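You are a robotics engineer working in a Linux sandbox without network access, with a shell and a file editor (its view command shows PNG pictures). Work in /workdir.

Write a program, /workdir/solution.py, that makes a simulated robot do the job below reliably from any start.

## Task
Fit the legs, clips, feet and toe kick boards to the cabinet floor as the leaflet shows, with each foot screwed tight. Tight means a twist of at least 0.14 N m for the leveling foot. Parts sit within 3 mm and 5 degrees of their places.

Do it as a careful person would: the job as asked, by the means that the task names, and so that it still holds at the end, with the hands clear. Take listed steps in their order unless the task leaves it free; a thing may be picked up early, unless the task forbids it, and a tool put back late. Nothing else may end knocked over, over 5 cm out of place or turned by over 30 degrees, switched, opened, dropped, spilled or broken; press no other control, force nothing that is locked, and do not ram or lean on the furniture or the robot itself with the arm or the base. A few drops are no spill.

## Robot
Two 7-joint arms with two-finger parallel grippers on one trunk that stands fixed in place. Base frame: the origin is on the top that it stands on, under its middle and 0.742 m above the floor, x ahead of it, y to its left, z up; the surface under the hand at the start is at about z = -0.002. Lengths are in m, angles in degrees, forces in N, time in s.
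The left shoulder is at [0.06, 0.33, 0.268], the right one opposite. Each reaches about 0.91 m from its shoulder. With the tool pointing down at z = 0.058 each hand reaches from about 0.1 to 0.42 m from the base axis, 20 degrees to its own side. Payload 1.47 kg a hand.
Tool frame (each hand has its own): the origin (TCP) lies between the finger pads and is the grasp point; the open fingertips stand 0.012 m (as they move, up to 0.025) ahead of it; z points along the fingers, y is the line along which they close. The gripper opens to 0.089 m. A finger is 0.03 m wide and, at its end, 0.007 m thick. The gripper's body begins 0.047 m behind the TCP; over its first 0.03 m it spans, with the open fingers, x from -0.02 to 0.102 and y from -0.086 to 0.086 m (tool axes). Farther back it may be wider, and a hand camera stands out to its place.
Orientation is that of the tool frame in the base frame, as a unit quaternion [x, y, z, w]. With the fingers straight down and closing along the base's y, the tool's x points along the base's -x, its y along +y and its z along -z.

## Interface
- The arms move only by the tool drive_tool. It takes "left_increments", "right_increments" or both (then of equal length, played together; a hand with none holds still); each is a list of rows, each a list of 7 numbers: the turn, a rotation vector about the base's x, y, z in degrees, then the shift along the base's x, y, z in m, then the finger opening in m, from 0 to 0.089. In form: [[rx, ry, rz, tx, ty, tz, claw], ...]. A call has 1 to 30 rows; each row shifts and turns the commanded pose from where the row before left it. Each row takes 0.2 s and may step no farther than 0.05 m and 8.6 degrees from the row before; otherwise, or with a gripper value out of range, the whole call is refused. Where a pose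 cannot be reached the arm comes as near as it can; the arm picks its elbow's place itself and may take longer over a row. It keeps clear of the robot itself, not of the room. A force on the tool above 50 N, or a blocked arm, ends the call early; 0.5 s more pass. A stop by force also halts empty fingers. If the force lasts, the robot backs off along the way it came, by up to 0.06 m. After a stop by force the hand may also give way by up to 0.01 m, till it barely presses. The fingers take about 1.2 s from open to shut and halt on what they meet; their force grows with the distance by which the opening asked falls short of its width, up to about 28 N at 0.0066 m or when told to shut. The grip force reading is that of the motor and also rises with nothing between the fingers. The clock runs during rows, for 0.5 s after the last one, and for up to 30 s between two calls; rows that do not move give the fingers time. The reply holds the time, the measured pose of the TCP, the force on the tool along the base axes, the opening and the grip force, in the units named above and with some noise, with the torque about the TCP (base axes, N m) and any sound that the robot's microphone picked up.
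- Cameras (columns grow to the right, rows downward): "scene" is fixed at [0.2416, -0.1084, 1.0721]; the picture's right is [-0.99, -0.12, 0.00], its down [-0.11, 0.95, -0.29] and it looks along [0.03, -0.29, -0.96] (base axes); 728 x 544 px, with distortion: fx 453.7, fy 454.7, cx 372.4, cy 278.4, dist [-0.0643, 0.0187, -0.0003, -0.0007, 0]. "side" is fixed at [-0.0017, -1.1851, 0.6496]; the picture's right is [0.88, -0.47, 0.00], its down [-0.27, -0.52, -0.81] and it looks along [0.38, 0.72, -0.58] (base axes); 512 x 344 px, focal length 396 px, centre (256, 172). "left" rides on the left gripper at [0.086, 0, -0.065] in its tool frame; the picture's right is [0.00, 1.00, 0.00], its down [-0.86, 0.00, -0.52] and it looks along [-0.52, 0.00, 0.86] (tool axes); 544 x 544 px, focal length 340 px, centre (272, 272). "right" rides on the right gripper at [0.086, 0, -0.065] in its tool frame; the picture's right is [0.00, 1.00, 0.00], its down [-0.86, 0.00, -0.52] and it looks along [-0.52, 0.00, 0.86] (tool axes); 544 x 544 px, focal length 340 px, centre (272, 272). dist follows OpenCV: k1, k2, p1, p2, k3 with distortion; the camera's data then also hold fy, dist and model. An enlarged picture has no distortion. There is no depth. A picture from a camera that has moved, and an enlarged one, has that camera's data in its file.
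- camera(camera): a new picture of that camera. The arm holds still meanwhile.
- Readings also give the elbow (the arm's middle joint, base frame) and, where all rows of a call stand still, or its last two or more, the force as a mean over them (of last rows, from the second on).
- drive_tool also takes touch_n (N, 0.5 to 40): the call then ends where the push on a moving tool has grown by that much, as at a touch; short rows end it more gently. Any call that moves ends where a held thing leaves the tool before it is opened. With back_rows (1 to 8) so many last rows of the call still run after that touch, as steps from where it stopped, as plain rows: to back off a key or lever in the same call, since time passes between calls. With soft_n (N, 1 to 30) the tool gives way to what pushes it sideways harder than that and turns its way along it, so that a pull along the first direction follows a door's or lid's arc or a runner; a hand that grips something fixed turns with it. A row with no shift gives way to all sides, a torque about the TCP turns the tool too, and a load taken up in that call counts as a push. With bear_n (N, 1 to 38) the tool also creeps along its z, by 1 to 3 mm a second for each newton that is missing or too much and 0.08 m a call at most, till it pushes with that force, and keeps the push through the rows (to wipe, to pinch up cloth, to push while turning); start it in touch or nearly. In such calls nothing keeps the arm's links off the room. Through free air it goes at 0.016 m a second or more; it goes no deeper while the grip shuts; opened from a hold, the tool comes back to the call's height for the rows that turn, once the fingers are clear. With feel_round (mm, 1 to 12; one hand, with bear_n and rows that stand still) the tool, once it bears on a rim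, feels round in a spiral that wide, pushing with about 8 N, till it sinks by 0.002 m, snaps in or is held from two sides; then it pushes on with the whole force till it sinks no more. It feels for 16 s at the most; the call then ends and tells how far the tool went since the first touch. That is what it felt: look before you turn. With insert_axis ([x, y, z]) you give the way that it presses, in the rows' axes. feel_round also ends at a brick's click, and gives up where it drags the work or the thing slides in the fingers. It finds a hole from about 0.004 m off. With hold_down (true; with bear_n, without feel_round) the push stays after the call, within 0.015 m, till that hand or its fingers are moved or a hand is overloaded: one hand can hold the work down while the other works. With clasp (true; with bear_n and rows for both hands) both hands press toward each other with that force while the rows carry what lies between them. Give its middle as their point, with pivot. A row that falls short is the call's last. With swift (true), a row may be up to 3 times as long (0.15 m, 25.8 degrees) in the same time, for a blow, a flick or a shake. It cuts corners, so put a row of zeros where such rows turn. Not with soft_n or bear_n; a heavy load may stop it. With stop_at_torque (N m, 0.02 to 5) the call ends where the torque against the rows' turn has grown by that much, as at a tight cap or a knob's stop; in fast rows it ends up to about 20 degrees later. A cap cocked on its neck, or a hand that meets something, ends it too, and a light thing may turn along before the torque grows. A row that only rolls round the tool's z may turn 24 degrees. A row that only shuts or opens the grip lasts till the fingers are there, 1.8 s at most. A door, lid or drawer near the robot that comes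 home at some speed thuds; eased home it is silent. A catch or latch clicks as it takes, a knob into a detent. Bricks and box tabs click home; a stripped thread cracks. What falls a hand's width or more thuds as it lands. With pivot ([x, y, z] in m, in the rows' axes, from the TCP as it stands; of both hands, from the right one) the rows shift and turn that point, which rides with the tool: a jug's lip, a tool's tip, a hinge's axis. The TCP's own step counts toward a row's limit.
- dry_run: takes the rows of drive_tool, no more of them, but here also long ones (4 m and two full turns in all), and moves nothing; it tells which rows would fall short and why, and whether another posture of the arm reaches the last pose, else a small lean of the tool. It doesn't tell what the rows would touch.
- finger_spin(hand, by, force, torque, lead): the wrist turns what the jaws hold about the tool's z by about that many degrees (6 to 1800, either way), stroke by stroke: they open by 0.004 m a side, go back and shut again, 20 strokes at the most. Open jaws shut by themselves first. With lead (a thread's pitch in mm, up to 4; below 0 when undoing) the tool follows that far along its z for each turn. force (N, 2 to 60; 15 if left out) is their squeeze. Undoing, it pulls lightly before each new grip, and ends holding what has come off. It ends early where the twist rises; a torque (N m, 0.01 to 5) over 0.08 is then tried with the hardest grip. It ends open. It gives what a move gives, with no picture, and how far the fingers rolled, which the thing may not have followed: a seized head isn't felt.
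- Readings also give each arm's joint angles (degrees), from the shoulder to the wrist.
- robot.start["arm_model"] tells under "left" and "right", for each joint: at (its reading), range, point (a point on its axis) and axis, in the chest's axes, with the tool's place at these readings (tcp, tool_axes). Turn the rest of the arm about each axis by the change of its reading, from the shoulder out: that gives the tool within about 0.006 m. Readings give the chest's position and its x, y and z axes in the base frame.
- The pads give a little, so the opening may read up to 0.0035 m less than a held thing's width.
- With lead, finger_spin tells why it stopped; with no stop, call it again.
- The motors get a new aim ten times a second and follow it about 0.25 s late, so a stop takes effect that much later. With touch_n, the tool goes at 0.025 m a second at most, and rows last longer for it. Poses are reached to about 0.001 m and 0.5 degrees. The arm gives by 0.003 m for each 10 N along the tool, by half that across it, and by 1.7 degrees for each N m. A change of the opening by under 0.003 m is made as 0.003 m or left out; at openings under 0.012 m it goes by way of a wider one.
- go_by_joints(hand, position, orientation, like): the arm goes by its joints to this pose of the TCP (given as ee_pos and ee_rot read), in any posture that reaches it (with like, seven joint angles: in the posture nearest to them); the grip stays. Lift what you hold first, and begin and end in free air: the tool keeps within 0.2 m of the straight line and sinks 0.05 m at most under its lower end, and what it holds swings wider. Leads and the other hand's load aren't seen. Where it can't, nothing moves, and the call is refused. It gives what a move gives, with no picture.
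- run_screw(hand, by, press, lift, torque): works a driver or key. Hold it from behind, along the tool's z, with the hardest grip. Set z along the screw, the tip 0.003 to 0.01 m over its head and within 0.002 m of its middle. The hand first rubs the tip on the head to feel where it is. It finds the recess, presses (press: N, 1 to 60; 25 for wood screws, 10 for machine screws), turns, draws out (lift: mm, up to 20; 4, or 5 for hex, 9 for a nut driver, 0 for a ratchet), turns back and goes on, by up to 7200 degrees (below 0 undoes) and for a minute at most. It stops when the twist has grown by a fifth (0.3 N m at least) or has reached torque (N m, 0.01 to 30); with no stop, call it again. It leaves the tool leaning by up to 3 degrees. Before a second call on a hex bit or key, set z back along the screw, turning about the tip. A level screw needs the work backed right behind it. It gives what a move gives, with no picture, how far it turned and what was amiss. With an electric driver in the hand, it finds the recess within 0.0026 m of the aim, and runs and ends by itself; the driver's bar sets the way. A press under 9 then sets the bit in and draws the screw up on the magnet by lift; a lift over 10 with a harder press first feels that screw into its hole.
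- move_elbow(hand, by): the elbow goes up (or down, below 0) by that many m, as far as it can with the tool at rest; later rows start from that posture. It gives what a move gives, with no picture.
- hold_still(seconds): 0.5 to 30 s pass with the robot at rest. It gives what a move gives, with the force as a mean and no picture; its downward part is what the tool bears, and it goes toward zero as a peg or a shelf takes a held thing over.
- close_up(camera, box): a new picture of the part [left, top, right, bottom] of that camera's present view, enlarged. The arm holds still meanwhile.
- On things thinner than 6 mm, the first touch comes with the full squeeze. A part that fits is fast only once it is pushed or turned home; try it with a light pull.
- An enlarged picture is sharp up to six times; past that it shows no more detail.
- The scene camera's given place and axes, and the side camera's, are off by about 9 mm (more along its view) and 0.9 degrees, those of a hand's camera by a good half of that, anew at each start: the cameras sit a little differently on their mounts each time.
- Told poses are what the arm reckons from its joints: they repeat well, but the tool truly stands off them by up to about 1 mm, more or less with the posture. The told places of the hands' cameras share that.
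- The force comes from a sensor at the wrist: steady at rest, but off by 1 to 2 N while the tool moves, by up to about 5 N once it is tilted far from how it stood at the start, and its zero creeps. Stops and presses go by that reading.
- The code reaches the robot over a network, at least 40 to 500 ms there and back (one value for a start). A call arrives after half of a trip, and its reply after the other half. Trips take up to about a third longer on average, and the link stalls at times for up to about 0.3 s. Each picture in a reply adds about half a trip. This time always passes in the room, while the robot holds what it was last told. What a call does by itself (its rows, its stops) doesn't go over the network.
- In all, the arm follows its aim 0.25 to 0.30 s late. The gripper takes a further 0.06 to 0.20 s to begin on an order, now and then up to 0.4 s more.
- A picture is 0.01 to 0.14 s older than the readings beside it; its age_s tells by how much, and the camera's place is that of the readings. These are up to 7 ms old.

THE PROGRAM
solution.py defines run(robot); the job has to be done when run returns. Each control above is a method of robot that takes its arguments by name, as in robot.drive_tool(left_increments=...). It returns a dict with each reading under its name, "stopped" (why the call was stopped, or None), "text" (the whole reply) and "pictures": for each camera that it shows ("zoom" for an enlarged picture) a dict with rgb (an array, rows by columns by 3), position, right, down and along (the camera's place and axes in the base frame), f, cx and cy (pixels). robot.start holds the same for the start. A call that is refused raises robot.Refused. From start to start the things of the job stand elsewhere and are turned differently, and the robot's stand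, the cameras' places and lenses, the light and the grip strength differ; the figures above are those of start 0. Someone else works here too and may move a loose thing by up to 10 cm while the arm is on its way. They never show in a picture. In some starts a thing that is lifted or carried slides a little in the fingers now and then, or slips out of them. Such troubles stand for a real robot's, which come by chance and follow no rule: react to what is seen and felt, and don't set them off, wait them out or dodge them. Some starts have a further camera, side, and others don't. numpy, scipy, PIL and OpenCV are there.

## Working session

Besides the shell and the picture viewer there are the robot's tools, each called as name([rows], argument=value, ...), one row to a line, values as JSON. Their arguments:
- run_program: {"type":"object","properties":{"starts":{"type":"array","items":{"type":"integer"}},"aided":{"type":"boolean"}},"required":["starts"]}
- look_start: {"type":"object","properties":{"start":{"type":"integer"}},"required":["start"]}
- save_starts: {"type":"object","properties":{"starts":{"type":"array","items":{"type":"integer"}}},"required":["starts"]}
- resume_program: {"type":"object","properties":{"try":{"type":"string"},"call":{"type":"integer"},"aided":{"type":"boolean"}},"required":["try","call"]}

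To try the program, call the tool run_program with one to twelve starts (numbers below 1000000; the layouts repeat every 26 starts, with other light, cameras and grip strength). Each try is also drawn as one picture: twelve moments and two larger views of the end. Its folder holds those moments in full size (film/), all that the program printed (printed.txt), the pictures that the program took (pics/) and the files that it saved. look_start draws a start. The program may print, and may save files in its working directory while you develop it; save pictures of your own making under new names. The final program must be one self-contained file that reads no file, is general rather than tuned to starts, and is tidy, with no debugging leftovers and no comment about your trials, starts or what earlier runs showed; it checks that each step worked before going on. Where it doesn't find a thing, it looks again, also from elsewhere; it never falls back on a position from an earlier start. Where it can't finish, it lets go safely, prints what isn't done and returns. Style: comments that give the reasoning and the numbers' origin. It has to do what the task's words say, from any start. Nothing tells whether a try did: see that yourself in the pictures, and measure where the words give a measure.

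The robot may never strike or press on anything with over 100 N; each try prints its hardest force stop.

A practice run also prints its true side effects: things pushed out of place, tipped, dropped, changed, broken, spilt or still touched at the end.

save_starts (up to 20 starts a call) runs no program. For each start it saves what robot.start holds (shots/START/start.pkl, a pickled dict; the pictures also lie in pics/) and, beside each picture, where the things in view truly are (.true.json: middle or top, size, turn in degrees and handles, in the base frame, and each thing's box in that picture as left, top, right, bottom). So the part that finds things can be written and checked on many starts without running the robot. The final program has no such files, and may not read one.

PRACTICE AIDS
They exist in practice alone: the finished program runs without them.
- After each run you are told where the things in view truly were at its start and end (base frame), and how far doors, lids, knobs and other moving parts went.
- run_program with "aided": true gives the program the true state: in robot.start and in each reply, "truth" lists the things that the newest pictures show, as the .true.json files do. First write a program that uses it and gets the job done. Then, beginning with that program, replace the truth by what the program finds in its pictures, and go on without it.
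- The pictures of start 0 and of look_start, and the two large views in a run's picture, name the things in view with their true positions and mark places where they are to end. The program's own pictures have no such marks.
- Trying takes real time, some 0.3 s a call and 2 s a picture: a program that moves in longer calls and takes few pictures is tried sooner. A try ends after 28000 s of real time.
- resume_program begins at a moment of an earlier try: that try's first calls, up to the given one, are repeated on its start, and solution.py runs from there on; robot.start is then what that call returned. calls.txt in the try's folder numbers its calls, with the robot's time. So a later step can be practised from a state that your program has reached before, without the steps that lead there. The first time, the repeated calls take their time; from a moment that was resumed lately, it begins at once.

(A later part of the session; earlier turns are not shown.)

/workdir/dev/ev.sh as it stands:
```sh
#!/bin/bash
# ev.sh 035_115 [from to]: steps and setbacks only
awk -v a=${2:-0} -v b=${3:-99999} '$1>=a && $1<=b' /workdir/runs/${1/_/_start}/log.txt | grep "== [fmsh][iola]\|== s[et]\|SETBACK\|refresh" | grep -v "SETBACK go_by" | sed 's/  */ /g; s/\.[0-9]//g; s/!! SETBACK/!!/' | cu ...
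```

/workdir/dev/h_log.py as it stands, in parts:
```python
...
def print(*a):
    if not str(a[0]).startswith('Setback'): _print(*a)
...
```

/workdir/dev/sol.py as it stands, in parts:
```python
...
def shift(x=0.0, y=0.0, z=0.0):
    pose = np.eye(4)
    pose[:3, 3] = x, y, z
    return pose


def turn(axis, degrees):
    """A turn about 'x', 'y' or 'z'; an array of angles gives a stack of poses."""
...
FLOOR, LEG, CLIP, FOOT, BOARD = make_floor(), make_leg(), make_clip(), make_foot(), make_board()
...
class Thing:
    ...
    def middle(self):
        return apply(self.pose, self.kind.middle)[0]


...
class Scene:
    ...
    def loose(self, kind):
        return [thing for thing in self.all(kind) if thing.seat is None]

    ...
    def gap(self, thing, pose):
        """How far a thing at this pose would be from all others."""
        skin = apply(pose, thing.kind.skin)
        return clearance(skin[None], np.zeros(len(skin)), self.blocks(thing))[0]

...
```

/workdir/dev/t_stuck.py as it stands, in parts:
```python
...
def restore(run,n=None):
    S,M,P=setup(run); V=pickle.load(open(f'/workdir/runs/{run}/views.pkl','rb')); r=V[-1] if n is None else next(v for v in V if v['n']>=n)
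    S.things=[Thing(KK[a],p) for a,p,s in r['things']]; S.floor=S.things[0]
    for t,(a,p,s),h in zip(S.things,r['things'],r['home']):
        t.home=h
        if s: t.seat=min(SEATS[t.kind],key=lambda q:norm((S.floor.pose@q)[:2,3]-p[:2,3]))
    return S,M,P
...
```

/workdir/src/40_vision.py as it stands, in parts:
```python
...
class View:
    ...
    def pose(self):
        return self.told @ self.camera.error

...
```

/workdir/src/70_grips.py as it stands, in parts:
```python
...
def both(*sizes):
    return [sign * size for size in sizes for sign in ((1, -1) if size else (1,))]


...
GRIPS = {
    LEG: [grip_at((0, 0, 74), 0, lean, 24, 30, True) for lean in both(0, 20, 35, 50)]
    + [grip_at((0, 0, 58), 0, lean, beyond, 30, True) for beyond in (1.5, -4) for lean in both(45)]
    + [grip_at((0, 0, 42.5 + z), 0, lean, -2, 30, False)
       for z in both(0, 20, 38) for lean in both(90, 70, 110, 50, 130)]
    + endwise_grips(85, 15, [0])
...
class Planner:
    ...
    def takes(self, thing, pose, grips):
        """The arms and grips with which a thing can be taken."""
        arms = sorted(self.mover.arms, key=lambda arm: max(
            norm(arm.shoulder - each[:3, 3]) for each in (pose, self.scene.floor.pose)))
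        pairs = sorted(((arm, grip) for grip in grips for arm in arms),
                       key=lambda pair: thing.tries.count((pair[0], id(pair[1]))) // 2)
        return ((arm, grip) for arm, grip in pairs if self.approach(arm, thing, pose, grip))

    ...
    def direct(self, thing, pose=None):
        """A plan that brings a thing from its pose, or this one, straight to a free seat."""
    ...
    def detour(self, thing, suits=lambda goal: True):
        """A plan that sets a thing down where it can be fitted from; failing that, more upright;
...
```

```bash
cd /workdir && cat dev/h_log.py; cat dev/vt.py; cat dev/build.py
```

```text
# ---- dev logging hook
import pickle,time,traceback
_LOG=None; _ST=dict(t=0,n=0,truth={},views=[],F=None)
_print=print
def print(*a):
    if not str(a[0]).startswith('Setback'): _print(*a)
PATIENCE=5
def _log(*a): _print('%4d %6.1f'%(_ST['n'],_ST['t']),*a,file=_LOG,flush=True)
def _f(v,k=1): return ' '.join(('%%.%df'%k)%x for x in np.ravel(v))
def _p(T): return '[%s|%.1f t%.1f]'%(_f(T[:3,3]),heading(T),np.degrees(np.arccos(min(abs(T[2,2]),1))))
class _Robot:
    def __init__(s,r): s.r=r; s.start=r.start; s.Refused=r.Refused
    def __getattr__(s,name):
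        def f(**k):
            _ST['n']+=1
            try: rep=getattr(s.r,name)(**k)
            except s.Refused as e: _log('REFUSED',name,e,'from',_f(_ST['J'].mover.busy.joints),'to',_f(np.array(k.get('like',0))*_ST['J'].mover.busy.signs),'w',_ST['J'].mover.busy.width); raise
            _ST['t']=rep.get('time_s',_ST['t']); h=k.get('hand') or next((x[:-11] for x in k if x.endswith('_increments')),None)
            if rep.get('truth') and rep.get('pictures'): _ST['truth']=rep['truth']
            if h and h+'_ee_pos' in rep:
                T=shift(*1000*np.array(rep[h+'_ee_pos'])); T[:3,:3]=Rotation.from_quat(rep[h+'_ee_rot']).as_matrix()
                rows=k.get(h+'_increments'); o={a:b for a,b in k.items() if a in('touch_n','bear_n','stop_at_torque','feel_round','soft_n')}
                _log('  ',h[0],'go' if rows is None else 'd%d(%s)'%(len(rows),_f(np.sum(rows,0)[2:6]*[1,1e3,1e3,1e3])),' '.join('%s%s'%(a[:2],b) for a,b in o.items()),_p(T),'F',_f(rep[h+'_force']),'T%.2f'%rep[h+'_torque'][2],'w%.1f'%(1000*rep[h+'_gripper_width']),'STOP '+rep['stopped'][:60]+(' .. '+rep['stopped'][60:260] if 'feel_round' in k else '') if rep['stopped'] else '',*[l for l in rep['text'].split('\n') if l.startswith('heard')])
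            return rep
        return f
def _wrap(cls,name,show):
    g=getattr(cls,name)
    def f(s,*a,**k):
        before=show(s,None,*a) if show else _log('==',name,*[x.kind.name+_p(x.pose) if isinstance(x,Thing) else x.name if isinstance(x,(Arm,Kind)) else 'g%d'%[i for G in GRIPS.values() for i,q in enumerate(G) if q is x][0] if isinstance(x,Grip) else _p(x) if isinstance(x,np.ndarray) and x.shape==(4,4) else '' for x in a])
        r=g(s,*a,**k)
        if show: show(s,(before,r),*a)
        return r
    setattr(cls,name,f)
def _true(t):
    c=[(1000*np.array(x['centre']),x) for x in _ST['truth'] if x['name'].split()[-1]==t.kind.name.split()[-1]]
    if not c: return ''
    c,x=min(c,key=lambda c:norm(c[0]-t.middle())); return 'true-est %s tilt %s'%(_f(c-t.middle()),x['tilt'])
def _confirm(s,r,t,views,*a):
    if r is None: return t.pose
    _log('  confirm',t.kind.name,r[1],'m%.2f'%match(t.kind,t.pose,views,s.blocks(t)),'step',_f(step_to(r[0],t.pose)),_true(t))
def _hold(s,r,arm,view):
    if r is None: return arm.grip.tool
    m=shift(*arm.held.kind.middle); T=arm.tool@inv(arm.grip.tool)
    _log('  hold m%.2f slid %.1f'%(edge_match(arm.held.kind,T,[view],()),r[1]),'step',_f(step_to(inv(r[0])@m,inv(arm.grip.tool)@m)[[0,1,2,4]]),_true(Thing(arm.held.kind,T)))
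def _pic(s,r,arm,*a):
    if r is None: return
    v=r[1]; S=s.scene
    _ST['views'].append(dict(n=_ST['n'],arm=arm.name,pic={k:x for k,x in _ST['pic'].items() if k!='rgb'},png=cv2.imencode('.png',_ST['pic']['rgb'],[cv2.IMWRITE_PNG_COMPRESSION,1])[1],balls=np.float32(v.balls),tool=arm.tool,error=v.camera.error,table=S.table,truth=_ST['truth'],
        things=[(t.kind.name,t.pose,t.seat is not None) for t in S.things],held=S.things.index(arm.held) if arm.held else None,hold=arm.grip and inv(arm.grip.tool),grip=arm.grip and tuple(arm.grip),home=[t.home for t in S.things]))
_vi=View.__init__
def _vinit(s,p,*a): _ST['pic']=p; _vi(s,p,*a)
View.__init__=_vinit
def _survey(s,r):
    if r is None: return _log('== survey')
    _log('table %.2f'%s.scene.table,*[_f(step_to(np.eye(4),c.error),2)+';' for c in s.cameras.values()])
    for t in s.scene.things: _log('  ',t.kind.name,_p(t.pose))
_wrap(Scene,'confirm',_confirm); _wrap(Fitter,'check_hold',_hold); _wrap(Watcher,'picture',_pic); _wrap(Watcher,'survey',_survey)
def _plan(s,r,p):
    if r is None: _log('==',_ST['nm'],p.arm.name,p.thing.kind.name+_p(p.thing.pose),'g%d'%([i for i,q in enumerate(GRIPS[p.thing.kind]) if q is p.grip]+[-1])[0],'' if isinstance(p.goal,tuple) else _p(p.goal))
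for _n in 'fit_part finish move_aside slide hand_over'.split():
    _wrap(Fitter,_n,lambda s,r,p,n=_n:(_ST.update(nm=n),_plan(s,r,p)))
for _n in 'set_in set_down'.split(): _wrap(Fitter,_n,None)
def _refresh(s,r,*a):
    if r is None: return list(s.things)
    _log('  refresh',len(a[0]),'views; gone',*[t.kind.name+_p(t.pose) for t in r[0] if t not in s.things],'new',*[t.kind.name+_p(t.pose)+'S'*(t.seat is not None) for t in s.things if t not in r[0]])
_wrap(Scene,'refresh',_refresh)
_si=Setback.__init__
def _sinit(s,m): _log('!! SETBACK',m); _si(s,m)
Setback.__init__=_sinit
_ji=Job.__init__
def _jinit(s,r): _ST['J']=s; _ji(s,r)
Job.__init__=_jinit
_run=run
def run(robot):
    global _LOG
    _LOG=open('log.txt','w'); t=time.time(); c=time.process_time()
    try: _run(_Robot(robot))
    except Exception as e: _log(traceback.format_exc()); print('CRASH',repr(e)[:200])
    _log('end real %.0f cpu %.0f'%(time.time()-t,time.process_time()-c)); pickle.dump(_ST['views'],open('views.pkl','wb'))
import sys,pickle,time,glob; sys.path.insert(0,'/workdir/dev')
from sol import *
import sol
np.set_printoptions(precision=2,suppress=True,linewidth=170)
KN={'floor':FLOOR,'leg':LEG,'clip':CLIP,'foot':FOOT,'board':BOARD,'holder':HOLDER,'stand':STAND,'leaflet':LEAFLET}
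def tpose(t):
    k=KN.get(t['name'].split()[-1])
    if k is None: return None,None
    T=shift(*1000*np.array(t['centre']))@turn('z',t['yaw']-(90 if k is CLIP else 0))@shift(*-k.middle)
    return k,T
def robot_balls(v):
    B=[]
    for a in (Arm('right',-1),Arm('left',1)):
        c,r=a.shells(a.frames(v['joints'][a.name])); h=hand_balls(v['width'][a.name])
        B+=[np.c_[c[0],r],np.c_[apply(v['tool'][a.name],h[:,:3]),h[:,3]]]
    return np.vstack(B)
def load(n):
    f=glob.glob(f'/workdir/runs/01[01]_start{n}/survey.pkl')[0]; V,t0=pickle.load(open(f,'rb')); cams={}; views=[]; truth={}
    for v in V:
        if v['arm'] not in cams: cams[v['arm']]=Camera(v['pic'],v['tool'][v['arm']])
        w=View(v['pic'],cams[v['arm']],robot_balls(v)); w.rgb=v['pic']['rgb']; w.raw=v; views.append(w)
        for t in v['truth']: truth[t['name'],tuple(np.round(t['centre'],2))]=t
    return views,cams,list(truth.values())
def draw(view,things,blocks=(),sc=2,crop=None,size=None):
    im=cv2.resize(view.rgb[...,::-1].copy(),None,fx=sc,fy=sc,interpolation=cv2.INTER_CUBIC)
    for t in things:
        P,_=view.outline(t.kind,t.pose,[b for o in things if o is not t for b in o.blocks()]+list(blocks))
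        for p in (view.project(P)[0] if len(P) else ()): cv2.circle(im,tuple(int(x*16) for x in (p+.5)*sc-.5),16,(0,0,255),-1,cv2.LINE_AA,4)
    if crop is not None:
        p,d=view.project(np.array(crop)); r=int(size*view.f/d*sc/2)
        im=cv2.getRectSubPix(im,(2*r,2*r),tuple(map(float,p*sc)))
    return im
def sheet(ims,cols,px,name='/workdir/v/a.jpg'):
    ims=[cv2.resize(i,(px,px),interpolation=cv2.INTER_AREA) for i in ims]; ims+=[ims[0]*0]*(-len(ims)%cols)
    cv2.imwrite(name,np.vstack([np.hstack(ims[i:i+cols]) for i in range(0,len(ims),cols)]))
AREA=((-70,-950),(560,560))
KK={k.name:k for k in KN.values()}
def ld(n):
    views,cams,truth=load(n)
    th,err=pickle.load(open(f'/tmp/fit{n}.pkl','rb'))
    for k,c in cams.items(): c.error=err[k]
    [v.mark_robot() for v in views]
    S=Scene(); S.unseen=[]; S.things=[Thing(KK[a],p) for a,p in th]; S.floor=S.things[0]; S.table=S.floor.pose[2,3]
    return views,S,truth
_MC={}
def rv(run,ns=None):
    "views of a logged run: dict n -> View with .rec, .S (scene), .held"
    V=pickle.load(open(glob.glob(f'/workdir/runs/{run}/views.pkl')[0],'rb')); cams={}; out={}
    for i,r in enumerate(V):
        if ns is not None and r['n'] not in ns and i>3 and r['arm'] in cams and len(cams[r['arm']].mats)>2 : continue
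        pic=dict(r['pic'],rgb=cv2.imdecode(r['png'],1))
        if r['arm'] not in cams: cams[r['arm']]=Camera(pic,r['tool'])
        c=cams[r['arm']]; c.error=r['error']
        v=View(pic,c,r['balls']); v.rgb=pic['rgb']; v.rec=r
        S=v.S=Scene(); S.unseen=[]; S.table=r['table']; S.things=[Thing(KK[a],p) for a,p,s in r['things']]; S.floor=S.things[0] if S.things else None
        v.held=None
        if r['held'] is not None: v.held=S.things[r['held']]; v.held.pose=r['tool']@r['hold']
        out[r['n']]=v
    return out
def ldany(n):
    if str(n).isdigit():
        views,S,_=ld(int(n))
    else:
        V=list(rv(n,range(125)).values()); i=next(i for i,v in enumerate(V) if len(v.S.things)>1); views,S=V[:i],V[i].S
    S.unseen=[box(600,800,0,275,740,860)]
    return views,S
import glob,sys
src='\n\n'.join(open(f).read() for f in sorted(glob.glob('/workdir/src/*.py')))
open('/workdir/dev/sol.py','w').write(src)
if len(sys.argv)>1:
    for h in sys.argv[1:]:
        if h!='final': src+='\n\n'+open(f'/workdir/dev/{h}.py').read()
    open('/workdir/solution.py','w').write(src)
print(src.count('\n'),'lines')
```

```bash
cd /workdir && python3 dev/build.py; cat dev/t_fall.py; cat dev/par.sh; nproc; sed -n 1,225p src/30_parts.py
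```

```text
2274 lines
import sys; sys.path.insert(0,'/workdir/dev')
from t_stuck import *
# t_fall.py run:a-b : redo the refresh with these views, then plan for loose boards
run,ns=sys.argv[1].split(':'); a,b=map(int,ns.split('-')); run=run.replace('_','_start'); S,M,P=restore(run,a)
V=[v for n,v in rv(run,range(a,b+1)).items() if a<=n<=b]; c=np.mean([v.pose()[:3,3]+v.pose()[:3,:3]@[0,-100,400] for v in V],0); S.refresh(V,square(c,260))
def _p(T): return '[%d %d %d|%d y%.2f z%.2f]'%(*T[:3,3],heading(T),T[2,1],T[2,2])
o=[]
for t in S.loose(BOARD):
  if t.pose[2,2]<.99:
    o.append(_p(t.pose))
    for step in range(5):
        for f in P.direct,P.handing_over,P.detour,P.towing:
            t0=time.time(); p=f(t)
            if p or time.time()-t0>3: o.append('%s %.0fs %s;'%(f.__name__,time.time()-t0,p and p.arm.name[0]+' g%d '%([i for i,q in enumerate(GRIPS[BOARD]) if q is p.grip]+[-1])[0]+(str([p.grip.tool[:3,3].round(),p.goal[1][-1].round(),p.goal[2][-1].round()]).replace('array','').replace(' ','') if isinstance(p.goal,tuple) else _p(p.goal))))
            if p: break
        if not p or f in(P.direct,P.handing_over): break
        t.pose=p.goal
print(run[-3:],*o)
#!/bin/bash
# par.sh script args... : two at a time
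export OMP_NUM_THREADS=1 OPENBLAS_NUM_THREADS=1; s=$1; shift; printf '%s\n' "$@" | xargs -P2 -n1 python3 /workdir/dev/$s
2
# ---------------------------------------------------------------- the things of the job

def edges_of(block, rounding=0.0, hollow=False):
    """Points on a block's edges: each with the normals of the two faces that meet there, the
    radius by which the edge is rounded, and whether it shows other than as an outline.
    Of a hollow, only the rim round its mouth is given."""
    x, y, z = np.eye(3)
    core = block.half - rounding
    rows = []
    if block.round:
        around = turn('z', np.linspace(0, 360, int(10 + block.half[0]), False))[:, :3, 0]
        for out, up in itertools.product(around, (z,) if hollow else (z, -z)):
            rows.append([*(out + up) * core, *(-out if hollow else out), *up, rounding, 1])
        if not hollow:
            for a, b, height in itertools.product((x, -x), (y, -y), (-0.6, -0.2, 0.2, 0.6)):
                rows.append([*z * core * height, *a, *b, block.half[0], 0])
    else:
        for a, b in itertools.combinations((x, -x, y, -y, -z, z), 2):
            along = np.cross(a, b) * core
            if along.any() and (b is z or not hollow):
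                count = int(1.7 * norm(along) ** 0.5)
                for share in (2 * np.arange(count) + 1) / count - 1:
                    rows.append([*(a + b) * core + 0.93 * share * along,
                                 *(-a if hollow else a), *b, rounding, 1])
    rows = np.array(rows)
    rotation = block.pose[:3, :3].T
    return np.c_[apply(block.pose, rows[:, :3]), rows[:, 3:6] @ rotation,
                 rows[:, 6:9] @ rotation, rows[:, 9:]]


def square_ring(outer, inner, low, high):
    wall = box((outer - inner) / 2, outer, low, high, (outer + inner) / 4)
    return [wall.at(turn('z', angle)) for angle in (0, 90, 180, 270)]


def tilted(angles, spins):
    """Tilts by these angles to all sides, of a thing that is alike after 1 / spins of a turn."""
    return [turn('y', angle) @ turn('z', side)
            for angle in angles for side in range(0, 360 // spins, 45)]


class Kind:
    """The shape and looks of one kind of thing.

    marks: points on it, by colour.  rests: the ways it can lie, as turns from upright.
    tilts: the same for when it leans; the search finds it from 20 degrees off one of these.
    spins: how many turns about its z leave it alike.  twins: moves that leave it nearly alike.
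    flips: the half turns among those that only a detail tells apart.
    """

    def __init__(self, name, count, colour, blocks, edges, holes=(), marks=None, rests=(),
                 tilts=(), spins=1, twins=(), flips=()):
        self.name, self.count, self.colour, self.blocks = name, count, colour, blocks
        self.spins, self.twins, self.flips = spins, [*twins, *flips], flips
        edges = np.vstack(edges)
        # Where one block carries on another's face there is no edge to be seen.
        beside = edges[:, :3] + (edges[:, 9:10] + 0.6) * edges[:, 3:6] - 0.3 * edges[:, 6:9]
        self.edges = np.vstack([edges[self.distance(beside) > 0],
                                *[edges_of(hole, hollow=True) for hole in holes]])
        self.skin = np.vstack([edges_of(block)[:, :3] for block in blocks])
        low, high = self.skin.min(0), self.skin.max(0)
        self.middle, self.size = (low + high) / 2, (high - low).max()
        self.rests = [self.resting(rest) for rest in (np.eye(4), *rests)]
        self.layings = [self.resting(rest) for rest in (np.eye(4), *rests) if not rest[2, 3]]
        self.leanings = self.layings + [self.resting(tilt) for tilt in tilts]
        self.grain = max(3.0, self.size / 55)  # The step of the coarse search.
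        points = np.random.default_rng(0).uniform(low - 2, high + 2, (9000, 3))
        for hole in holes:
            points = points[(hole.distance(points) > 2) | (not hole.round)]
        points = points[np.abs(self.distance(points) - 1) < 1][:400]
        self.marks = {key: self.on_surface(np.array(at, float))
                      for key, at in {colour: points, **(marks or {})}.items()}

    def distance(self, points):
        return np.min([block.distance(points) for block in self.blocks], 0)

    def on_surface(self, points):
        """The points brought to the surface along the slope of the distance, and its normals."""
        depth = self.distance(points)[:, None]
        normals = unit(self.distance(points[:, None] + 0.01 * np.eye(3)) - depth)
        return points - depth * normals, normals

    def resting(self, rotation):
        """Its pose when turned like this on a table, with its middle over the origin."""
        x, y, _ = rotation[:3, :3] @ self.middle
        return shift(-x, -y, -(self.skin @ rotation[2, :3]).min()) @ rotation

    def outline(self, pose, eye):
        """The edge points that show from the eye, and the way out across each edge."""
        eye = apply(inv(pose), eye)[0]
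        centres, a, b, radii, creases = np.split(self.edges, [3, 6, 9, 10], 1)
        sight = unit(eye - centres)
        faces = sum((normal * sight).sum(1, keepdims=True) > 0 for normal in (a, b))
        across = unit(np.cross(np.cross(a, b), sight))
        across *= np.sign((across * (a + b)).sum(1, keepdims=True) + 1e-9)
        out = np.where(faces == 1, across, unit(a + b))
        points = centres + radii * out
        hidden = self.hides(np.vstack([points + out, centres + (radii + 0.7) * (a + b) * creases]),
                            eye).reshape(2, -1).all(0)
        shows = ((faces == 1) | (faces * creases == 2))[:, 0] & ~hidden
        return apply(pose, points[shows]), across[shows] @ pose[:3, :3].T

    def tops(self, colour, pose, eye):
        """The marks that show from the eye. Side faces mirror the green mat, which spoils all
        colours but gold, so the other marks have to face up."""
        points, normals = self.marks[colour]
        eye = apply(inv(pose), eye)[0]
        toward = unit(eye - points) if colour == 'gold' else pose[2, :3]
        points = (points + 0.5 * normals)[(normals * toward).sum(1) > 0.4]
        return apply(pose, points[~self.hides(points, eye)])

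    def hides(self, points, eye):
        return np.any([block.hides(points, eye, 0.2) for block in self.blocks], 0)

    def balls(self, pose):
        return np.c_[apply(pose, self.skin[::2]), np.zeros(len(self.skin[::2]))]


# All sizes were measured in close-ups of the parts. Each kind's frame is under its middle when
# it stands upright; the clip's is under the middle of its square.
SOCKETS = [shift(x, y, 21) for x in (-90, 90) for y in (-52.3, 52.3)]
EYE = 33.0  # From the middle of a clip's square to its eye, along x.
PIN = 16.0  # From a board's mid-plane to its pins, along y.


def make_floor():
    panel, plate, socket = box(260, 230, 0, 18), box(68, 50, -3, 0), box(42, 42, 0, 18)
    screws = [cylinder(7, 0, 1, x).at(place) for place in SOCKETS for x in (-28, 28)]
    blocks = [panel, *[block.at(place) for place in SOCKETS for block in (plate, socket)]]
    marks = {'wood': list(itertools.product((-120, -30, 30, 120), (-105, 0, 105), [18])),
             'black': [place[:3, 3] + [x, y, 0] for place in SOCKETS
                       for x in (-28, 28) for y in (-15, 15)]}
    return Kind('cabinet floor', 1, 'wood', blocks, [edges_of(block) for block in blocks], screws,
                marks, spins=2)


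def make_leg():
    bar = box(30, 30, 0, 85)
    return Kind('leg', 4, 'grey', [bar], [edges_of(bar, 1.5)],
                holes=[cylinder(19.5, 84, 85), cylinder(16.5, 60, 84.6)],
                rests=[turn('y', 90)], tilts=tilted((25, 50, 72), 4), spins=4,
                flips=[shift(z=85) @ turn('y', 180)])


def make_clip():
    neck, eye = box(8, 10, 0, 14, 23), cylinder(15.6, 0, 14, EYE)
    edges = [edges_of(block) for block in (box(40.2, 40.2, 0, 14), neck, eye)]
    flip = shift(z=14) @ turn('x', 180)
    holes = [hole.at(side) for side in (np.eye(4), flip)
             for hole in (box(31.2, 31.2, 0, 14), cylinder(8.2, 0, 13.6, EYE))]
    return Kind('clip', 4, 'white', [*square_ring(40.2, 31.2, 0, 14), neck, eye], edges, holes,
                rests=[turn('y', -90), turn('x', 90), turn('x', -90)], tilts=tilted((30, 62), 1))


def make_foot():
    head, stem, tip = cylinder(43.8, 22.5, 35), cylinder(14.6, 3, 22.5), cylinder(9, 0, 3)
    # It can also lie on rim and tip, stand on its rim like a wheel, or lie on its head.
    return Kind('foot', 4, 'black', [head, stem, tip], [edges_of(head, 1), edges_of(stem, 1)],
                rests=[shift(z=5), turn('y', 51), turn('y', 90), turn('y', 180)],
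                tilts=tilted((25, 120, 150), 24), spins=24)


def make_board():
    plank = box(260, 12, 0, 90)
    brackets = [box(10, 14.5, 38, 42, x, 13.25) for x in (-90, 90)]
    pins = [cylinder(6, 21, 38, x, PIN) for x in (-90, 90)]
    marks = {'steel': [(x, 14, 42) for x in (-90, 90)] + [(x, PIN + 3, 31) for x in (-90, 90)],
             'gold': [(x, -6, 78) for x in range(-100, 101, 50)]}
    flips = [shift(z=45) @ turn(axis, 180) @ shift(z=-45) for axis in 'zyx']
    # It can also stand in its stand, lie on its striped face, or lie on its pins and top edge.
    return Kind('board', 2, 'black', [plank, *brackets, *pins],
                [edges_of(block) for block in (plank, *brackets)], marks=marks,
                rests=[shift(z=5), turn('x', 90), turn('x', -106.8)],
                tilts=turn('x', [25, -25, 50, -50, 70, -70, -90, 110, -125]),
                twins=[shift(12), shift(-12)], flips=flips)


def make_holder():
    bar = box(44, 260, 0, 26)
    holes = [cylinder(18, 5, 26, 0, y) for y in (-108, -36, 36, 108)]
    return Kind('foot holder', 1, 'wood', [bar], [edges_of(bar)], holes, spins=2,
                twins=[shift(y=72), shift(y=-72)])


def make_stand():
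    rails = [box(150, 15, 0, 17, 0, y) for y in (-14.5, 14.5)]
    return Kind('board stand', 2, 'wood', rails, [edges_of(rail) for rail in rails], spins=2)


def make_leaflet():
    base = box(420, 193, 0, 3)
    sheet = box(420, 3, 0, 302).at(shift(y=-95, z=1) @ turn('x', -29))
    ribs = [box(4, 96 - y, 0, 1.6 * (y + 96), x, (96 + y) / 2)
            for x in (-140, 140) for y in (-50, 0, 30)]
    return Kind('leaflet', 4, 'white', [base, sheet, *ribs], [edges_of(base), edges_of(sheet)],
                twins=[turn('z', a) @ shift(x) for a in (180, 0) for x in (0, 35, -35)])


FLOOR, LEG, CLIP, FOOT, BOARD = make_floor(), make_leg(), make_clip(), make_foot(), make_board()
HOLDER, STAND, LEAFLET = make_holder(), make_stand(), make_leaflet()

# Where the leaflet puts each part, in the cabinet floor's frame and in the leaflet's order: the
# clips lie on the sockets with their eyes to the long edges, and the boards' pins drop into these.
SEATS = {LEG: SOCKETS,
         CLIP: [place @ shift(z=18) @ turn('z', 90 * np.sign(place[1, 3])) for place in SOCKETS],
         FOOT: [place @ shift(z=65) for place in SOCKETS],
         BOARD: [turn('z', side) @ shift(0, -52.3 - EYE - PIN, 18) for side in (0, 180)]}
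# How far above its seat each part meets the mouth of socket, leg or eye.
ENTRY = {LEG: 18, CLIP: 67, FOOT: 20, BOARD: 14}


class Thing:
    def __init__(self, kind, pose):
        self.kind, self.pose = kind, pose
        self.seat = None  # Once it is set in: its place in the cabinet floor's frame.
        self.home = False  # Whether it was felt to be right down, or tight.
        self.missed = False  # Whether a look from above has failed to show it.
        self.sure = 0.0  # The evidence that it is the way round that it is taken to be.
        self.tries = []  # The arms and grips that were used on it, so that others get a turn.

    def blocks(self):
        return [block.at(self.pose) for block in self.kind.blocks]

    def middle(self):
        return apply(self.pose, self.kind.middle)[0]
```

```bash
cd /workdir && cat > dev/t_foot.py <<'EOF'
import sys; sys.path.insert(0,'/workdir/dev')
from t_stuck import *
run,n,seed=sys.argv[1].split(':'); S,M,P=restore(run.replace('_','_start'),int(n)); rng=np.random.default_rng(int(seed))
t=S.loose(FOOT)[0]; out=[]
names=[(4.5,a,l) for a in both(0,7) for l in both(0,15,30)]+[(1,0,0)]+[(b,a,l) for b in (12,8,4.5) for a in both(0,7) for l in both(51,70,90,105)]+['stem']*9+['end']*10
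pts=S.mat[S.mat[:,3]>20,:3]; pts=pts[norm(pts-S.floor.middle(),axis=1)<420]
for i in range(12):
    while True:
        t.pose=shift(*pts[rng.integers(len(pts))])@turn('z',rng.uniform(0,360))@FOOT.rests[2+i%2]
        if S.gap(t,t.pose)>1: break
    t0=time.time(); p=P.direct(t) or P.detour(t); dt=time.time()-t0
    tk=list(itertools.islice(P.takes(t,t.pose,GRIPS[FOOT]),40))
    print(run,t.middle().round(),round(np.degrees(np.arccos(t.pose[2,2]))),'takes',len(tk),'%.0fs'%dt,p and (p.arm.name[0],names[[i for i,q in enumerate(GRIPS[FOOT]) if q is p.grip][0]],round(np.degrees(np.arccos(p.goal[2,2]))),bool(P.direct(t,p.goal))),flush=True)
EOF
dev/par.sh t_foot.py 045_273:449:0 045_269:449:1
```

```text
045_269 [240. 323.   9.] 51 takes 0 1s None
045_269 [ 410. -317.   16.] 90 takes 13 1s ('r', (8, 7, -90), 51, True)
045_269 [ 170. -227.    9.] 51 takes 0 1s None
045_269 [ 90. 173.  16.] 90 takes 40 0s ('l', (12, 0, 51), 0, True)
045_269 [ 70. -97.   9.] 51 takes 40 0s ('r', (4.5, 0, 15), 0, True)
045_269 [400. 383.  16.] 90 takes 40 1s ('l', (12, 0, -70), 51, True)
045_269 [180. 213.   9.] 51 takes 36 1s ('l', (12, 0, 70), 51, True)
045_273 [ 420. -421.   13.] 51 takes 35 14s ('r', (12, 0, 105), 51, True)
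045_273 [  90. -141.   20.] 90 takes 36 3s ('r', (12, 0, 105), 51, True)
045_273 [60. 79. 13.] 51 takes 0 0s None
045_269 [110.  13.  16.] 90 takes 40 8s ('r', (12, 0, -51), 51, True)
045_273 [280.  49.  20.] 90 takes 24 2s ('r', 'stem', 90, True)
045_269 [230. 353.   9.] 51 takes 12 1s ('r', (12, 7, 70), 51, True)
045_273 [250. 119.  13.] 51 takes 40 0s ('r', (4.5, 0, 0), 0, True)
045_273 [ 470. -571.   20.] 90 takes 40 0s ('r', (12, 0, -70), 51, True)
045_269 [140. 203.  16.] 90 takes 40 0s ('l', (4.5, 0, -30), 0, True)
045_269 [ 80. 163.   9.] 51 takes 40 0s ('l', (4.5, 0, 15), 0, True)
045_269 [170. -67.  16.] 90 takes 40 0s ('r', (12, 0, -90), 51, True)
045_273 [190. -81.  13.] 51 takes 40 20s ('r', (12, 0, -51), 51, True)
045_273 [410. 199.  20.] 90 takes 40 5s ('l', (12, 0, -105), 90, True)
045_273 [ 130. -441.   13.] 51 takes 0 1s None
045_273 [ 90. -41.  20.] 90 takes 24 5s ('r', (12, 0, -105), 90, True)
045_273 [  60. -191.   13.] 51 takes 40 1s ('r', (12, 0, -70), 51, True)
045_273 [ 110. -201.   20.] 90 takes 23 7s ('r', (12, 0, -105), 90, True)
```

```bash
cd /workdir && cat src/45_scene.py; dev/ev.sh 045_269 | grep -B1 -A6 '!!' | cut -c1-220 | head -40; grep -n "clip\[\|clip \[" runs/045_start269/log.txt | head -12 | cut -c1-160
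```

```text
# ---------------------------------------------------------------- what is where

# What stands on the table at the robot's own place, sized from pictures: the camera pole with
# its foot and bracket, and each arm's flange and cable plug.
FIXTURES = [cylinder(104, -20, 48, -5), box(185, 56, -20, 104, -30),
            cylinder(46, 0, 1000).at(shift(-8, 0, 100) @ turn('y', -11.7))]
FIXTURES += [block for y in (-330, 330)
             for block in (cylinder(128, -20, 25, 60, y), box(70, 70, -20, 110, -5, y))]

IN_REACH = (-160, -1200), (560, 1200)  # As far as the arms get with the tool down.
SPREAD = 640  # The work mat reaches this far to either side of the cabinet floor.
CONVINCING = 0.3  # Real things match by 0.4 to 0.8, chance likenesses by less than this.
ON_TABLE = 1, 1, 0, 0, 0, 1  # In which of the six ways a thing on the table can be off.


class Scene:
    """The things on the table, as last seen."""

    def __init__(self):
        self.things = []
        self.table = 0.0
        self.floor = self.mat = None
        self.hints = {}  # For each kind, where the last search saw something faintly like it.
        self.unseen = [box(600, 2400, 0, 275, 740)]  # Room for leaflets, till they are found.

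    def all(self, kind):
        return [thing for thing in self.things if thing.kind is kind]

    def loose(self, kind):
        return [thing for thing in self.all(kind) if thing.seat is None]

    def free_seats(self, kind):
        return [seat for seat in SEATS[kind]
                if not any(thing.seat is seat for thing in self.things)]

    def blocks(self, *without):
        return FIXTURES + self.unseen + [block for thing in self.things if thing not in without
                                         for block in thing.blocks()]

    def obstacles(self, *without):
        return self.blocks(*without) + [box(3000, 3000, -99, self.table - 1)]

    def skyline(self, *without, top=np.inf):
        """What long moves avoid: also the height of a board all over, since things get moved."""
        return self.blocks(*without) + [box(3000, 3000, -99, min(self.table + 100, top))]

    def gap(self, thing, pose):
        """How far a thing at this pose would be from all others."""
        skin = apply(pose, thing.kind.skin)
        return clearance(skin[None], np.zeros(len(skin)), self.blocks(thing))[0]

    @contextlib.contextmanager
    def supposing(self, things):
        """Lets these stand for all the things there are, to think ahead."""
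        real, self.things = self.things, things
        yield
        self.things = real

    def area(self):
        """Two corners of the part of the table that goes with the cabinet floor."""
        return np.clip(square(self.floor.middle(), SPREAD), *IN_REACH)

    def height(self, thing):
        """How far a part that is set in stands above its seat."""
        return thing.pose[2, 3] - self.floor.pose[2, 3] - thing.seat[2, 3]

    def on_work(self, thing):
        """Whether some of a thing lies over the cabinet floor."""
        skin = apply(inv(self.floor.pose) @ thing.pose, thing.kind.skin)
        return (np.abs(skin[:, :2]) < FLOOR.blocks[0].half[:2]).all(1).any()

    def forget(self, thing):
        """Drops a thing, and with a fitted one those that were on top of it."""
        self.things = [other for other in self.things if other is not thing and (
            thing.seat is None or other.seat is None or other.seat[2, 3] < thing.seat[2, 3]
            or not np.allclose(other.seat[:2, 3], thing.seat[:2, 3]))]

    def move(self, thing, pose):
        for fitted in self.things if thing is self.floor else ():
            if fitted.seat is not None:
                fitted.pose = pose @ inv(thing.pose) @ fitted.pose
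        thing.pose = pose

    def tell_way_round(self, thing, views):
        """Flips the pose of a leg or board, if the views have shown it that way round by more than
        a hint. Old evidence is capped, so that one plain view from close by outweighs it."""
        def evidence(pose):
            weigh = hole_evidence if thing.kind is LEG else trim_evidence
            return weigh(pose, views, self.blocks(thing))

        if thing.kind.flips:
            other = max((thing.pose @ flip for flip in thing.kind.flips), key=evidence)
            thing.sure = min(thing.sure, 2) + evidence(thing.pose) - evidence(other)
            if thing.sure < -0.3:
                thing.pose, thing.sure, thing.seat, thing.home = other, -thing.sure, None, False

    def confirm(self, thing, views):
        """Whether the views show a thing about where it was; if so, its pose is updated."""
        kind, blocks = thing.kind, self.blocks(thing)
        if thing.seat is None:
            score, pose = settle(kind, thing.pose, views, blocks)
        else:
            score, pose = settle_over(kind, self.floor.pose, thing.seat, views, blocks)
        if score > CONVINCING:
            self.move(thing, pose)
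            self.tell_way_round(thing, views)
            thing.home = thing.home and self.height(thing) < 4.5  # Heights are seen to 2 mm.
        # Fitted parts hide and shade each other, and one that was felt home needs less proof.
        return score > CONVINCING / (1 + thing.home)

    def sightings(self, thing, views):
        """How many of the views are near enough to a thing, and would show most of its top."""
        tops = thing.kind.tops(thing.kind.colour, thing.pose, thing.pose[:3, 3] + ABOVE)
        return sum(view.sees(tops, self.blocks(thing)).mean() > 0.6
                   for view in views if apart(view.pose(), thing.pose) < 600)

    def refresh(self, views, area):
        """Drops what the views ought to show and don't, and searches for all that is missing."""
        floor = self.floor
        if not self.confirm(floor, views) and self.sightings(floor, views) > 1:
            near = square(floor.middle(), 150)
            for pose in next(guesses(FLOOR, views, [], self.table, near, FLOOR.rests))[:1]:
                score, pose = settle(FLOOR, pose, views, FIXTURES)
                if score > CONVINCING:
                    self.move(floor, pose @ turn('z', 180 * (pose[:, 0] @ floor.pose[:, 0] < 0)))
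        for thing in list(self.things):
            # A fitted clip is mostly hidden, but it can go nowhere without its leg.
            stays = thing.kind in (FLOOR, LEAFLET) or (thing.kind is CLIP and thing.home)
            if not stays and self.sightings(thing, views) > 1 and not self.confirm(thing, views):
                self.forget(thing)
        for kind in SEATS:
            for seat in self.free_seats(kind):
                thing = Thing(kind, floor.pose @ seat)
                thing.seat = seat
                if self.lacks(kind) and self.confirm(thing, views):
                    self.things.append(thing)
        for kind in BOARD, STAND, HOLDER, LEG, CLIP, FOOT:
            self.search(kind, views, area, fallen=kind in SEATS)

    def lacks(self, kind):
        return kind.count - len(self.all(kind))

    def taken(self, kind, pose):
        """Whether a known thing is already where this one would be."""
        tops = kind.tops(kind.colour, pose, pose[:3, 3] + ABOVE)
        alike = [block for thing in self.all(kind) for block in thing.blocks()]
        return (np.mean(clearance(tops[:, None], np.zeros(1), self.blocks()) < 2) > 0.3
                or np.mean(clearance(apply(pose, kind.skin)[:, None], np.zeros(1), alike) < 1) > 0.05)

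    def lying(self, kind, views, area):
        """The likeliest poses, each after its match, for a thing that lies on the table."""
        blocks = self.blocks()
        for poses in guesses(kind, views, self.things, self.table, area, kind.rests):
            poses = [pose for pose in poses if not self.taken(kind, pose)][:15]
            poses[1:] = sorted(poses[1:], key=lambda pose: -match(kind, pose, views, blocks, True))
            for pose in poses[:self.lacks(kind) + 2]:
                best = settle(kind, pose, views, blocks)
                for twin in kind.twins if best[0] > CONVINCING / 2 else ():
                    if apply(best[1] @ twin, kind.skin)[:, 2].min() > self.table - 5:
                        best = max(best, settle(kind, best[1] @ twin, views, blocks), key=first)
                yield best

    def leaning(self, kind, views, area):
        """The same for a part that leans on something or lies on top of it: on stand, cabinet
        floor or holder (17 to 26 mm high), or on a socket."""
        rests = [shift(z=level) @ rest for level in (0, 21, 39) for rest in kind.leanings]
        blocks = self.blocks()
        poses = [pose for each in guesses(kind, views, self.things, self.table, area, rests)
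                 for pose in each[:3] if not self.taken(kind, pose)]
        poses.sort(key=lambda pose: -match(kind, pose, views, blocks, rough=True))
        return [lean(kind, pose, views, blocks) for pose in poses[:8]]

    def search(self, kind, views, area, fallen=False):
        """Adds the things of a kind that the views show and that aren't known yet."""
        lacking = None
        while self.lacks(kind) not in (0, lacking):  # Clear finds may crowd out faint ones.
            lacking, found = self.lacks(kind), list(self.lying(kind, views, area))
            found += self.leaning(kind, views, area) if fallen else []
            self.hints[kind] = []
            for score, pose in sorted(found, key=first, reverse=True):
                if score < CONVINCING / 2 or not self.lacks(kind) or self.taken(kind, pose):
                    continue
                thing = Thing(kind, pose)
                if score > CONVINCING:
                    self.things.append(thing)
                    self.tell_way_round(thing, views)
                elif all(norm(hint - thing.middle()) > 150 for hint in self.hints[kind]):
                    self.hints[kind].append(thing.middle())


def hole_evidence(pose, views, blocks):
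    """How much the views speak for a hole in a leg's upper end (above 0), or against it."""
    grid = np.mgrid[-4:5:4, -11:12:2, 85:86].reshape(3, -1).T
    evidence = 0
    for view in views:
        sight = apply(inv(pose), view.pose()[:3, 3])[0] - [0, 0, 85]
        pixels = 16 * view.f * sight[2] / (sight @ sight)  # The narrow way across the 16 mm hole.
        # Three lines across the end face, square to the line of sight.
        points = apply(pose @ turn('z', 90 * (abs(sight[1]) > abs(sight[0]))), grid)
        if pixels > 4 and view.sees(points, blocks).all():
            tone = view.brightness(points.reshape(3, -1, 3)).mean(0)
            tone -= np.linspace(tone[:2].mean(), tone[-2:].mean(), len(tone))
            # The log brightness wavers by about 0.04 across a plain end, and by 0.3 across a hole.
            evidence += min(10 * np.ptp(tone) - 1.4, 1) * min(pixels / 8, 4)
    return evidence


def trim_evidence(pose, views, blocks):
    """The same for a board's gold stripe and steel brackets being where this pose has them."""
    evidence = 0
    for view in views:
        signs = list(view.marks(BOARD, 'gold', pose, blocks))
        for point in BOARD.tops('steel', pose, view.pose()[:3, 3]):
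            points = point + np.outer((0, -11, 11), pose[:3, 0])
            if view.sees(points, blocks).all():
                # A lit board can be as bright as shaded steel, so the steel is held against what
                # lies beside it: its log brightness is 0.4 to 1.2 higher.
                steel, *beside = view.brightness(points[None])[0]
                signs.append(np.clip(2 * (steel - max(beside)), 0, 1))
        # Places without the trim give signs of about 0.1, those with it 0.7 and more.
        evidence += np.sum(np.subtract(signs, 0.3)) * min(200 / apart(view.pose(), pose), 1)
    return evidence


def settle(kind, pose, views, blocks):
    """From a rough pose on the table to the best one near it; returns its match first."""
    reaches = kind.grain * np.array([2, 1.5, 1, 0.5, 0.3])
    pose = fit(kind, pose, views, blocks, 3 * np.array(ON_TABLE) + 0.003, reaches)
    score = match(kind, pose, views, blocks)
    if kind in SEATS and score > CONVINCING / 2 and len(views) > 2:
        return max((score, pose), lean(kind, pose, views, blocks), key=first)
    return score, pose


def lean(kind, pose, views, blocks):
    """The same for a part that may lean on something. With three more ways to fit it always
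    matches a bit better, so its match is marked down."""
    pose = fit(kind, pose, views, blocks, [6] * 6, kind.grain * np.array([2, 2, 1.5, 1, 0.5, 0.3]))
    return match(kind, pose, views, blocks) / 1.15, pose


def settle_over(kind, floor, seat, views, blocks):
    """The same for a part in its seat, or anywhere on the straight way into it. A leg has play in
    its socket, so it may lean by a few degrees with all that it bears."""
    start = max((floor @ seat @ shift(z=height) for height in range(0, ENTRY[kind], 4)),
                key=lambda pose: match(kind, pose, views, blocks, rough=True))
    pose = fit(kind, start, views, blocks, (0.3, 0.3, 1, 0.003, 0.003, 1), (5, 3, 2, 1, 1))
    if match(kind, pose, views, blocks) < CONVINCING and len(views) > 2:
        pose = fit(kind, start, views, blocks, (0.1, 0.1, 1, 1, 1, 1), (8, 5, 3, 2, 1, 1),
                   floor @ shift(*seat[:2, 3], 21))
        pose = pose if pose[2, 2] > np.cos(np.radians(5)) else start
    return match(kind, pose, views, blocks), pose


def square(point, half):
    return point[:2] - half, point[:2] + half
119 == fit_part left leg[202 351 -5|-0 t0] g1 [90 52 21|0 t0]
128 !! the left arm has no clear way
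141 refresh 4 views; gone new
141 == fit_part left leg[202 352 -5|-0 t0] g2 [90 52 21|0 t0]
154 == set_in left [272 121 15|91 t0]
160 == fit_part left leg[93 -27 -5|46 t0] g0 [-90 -52 21|0 t0]
176 == set_in left [380 -56 15|91 t0]
182 == fit_part left leg[322 477 -5|0 t0] g0 [-90 52 21|0 t0]
--
280 == set_in right [377 123 33|1 t0]
288 !! no clip can be found and reached
300 refresh 4 views; gone new
351 refresh 19 views; gone new clip[124 -215 -7|-152 t2]
351 !! no clip can be found and reached
363 refresh 4 views; gone new clip[125 -213 -5|-152 t0]
363 == move_aside right clip[125 -213 -5|-152 t0] g72 [112 95 -5|45 t0]
376 == set_down right [112 95 -5|45 t0]
382 == fit_part left clip[112 95 -5|45 t0] g0 [90 52 39|90 t0]
401 == set_in left [273 120 33|-178 t0]
409 == fit_part left foot[127 -103 -7|11 t0] g0 [90 -52 86|0 t0]
60:  94  136.8    clip [123.9 -214.5 -7.3|-152.3 t0.2]
61:  94  136.8    clip [354.9 -419.0 -5.4|-0.4 t0.0]
62:  94  136.8    clip [193.3 -405.1 -5.4|29.1 t0.0]
63:  94  136.8    clip [313.1 -326.3 -5.4|6.4 t0.0]
191: 201  370.6 == fit_part right clip[354.9 -419.0 -5.4|-0.4 t0.0] g0 [-90.0 -52.3 39.0|-90.0 t0.0]
218: 226  421.1 == fit_part right clip[193.3 -405.1 -5.4|29.1 t0.0] g3 [-90.0 52.3 39.0|90.0 t0.0]
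242: 247  464.6 == move_aside right clip[313.1 -326.3 -5.4|6.4 t0.0] g66 [309.6 -387.2 -5.4|0.0 t0.0]
259: 265  502.4 == fit_part right clip[309.6 -387.2 -5.4|0.0 t0.0] g0 [90.0 -52.3 39.0|-90.0 t0.0]
332: 351  671.5   refresh 19 views; gone new clip[124.5 -215.1 -7.6|-152.1 t2.8]
345: 363  716.8   refresh 4 views; gone new clip[125.6 -213.5 -5.4|-152.9 t0.0]
346: 363  716.8 == move_aside right clip[125.6 -213.5 -5.4|-152.9 t0.0] g72 [112.7 95.5 -5.4|45.0 t0.0]
364: 382  768.6 == fit_part left clip[112.7 95.5 -5.4|45.0 t0.0] g0 [90.0 52.3 39.0|90.0 t0.0]
```

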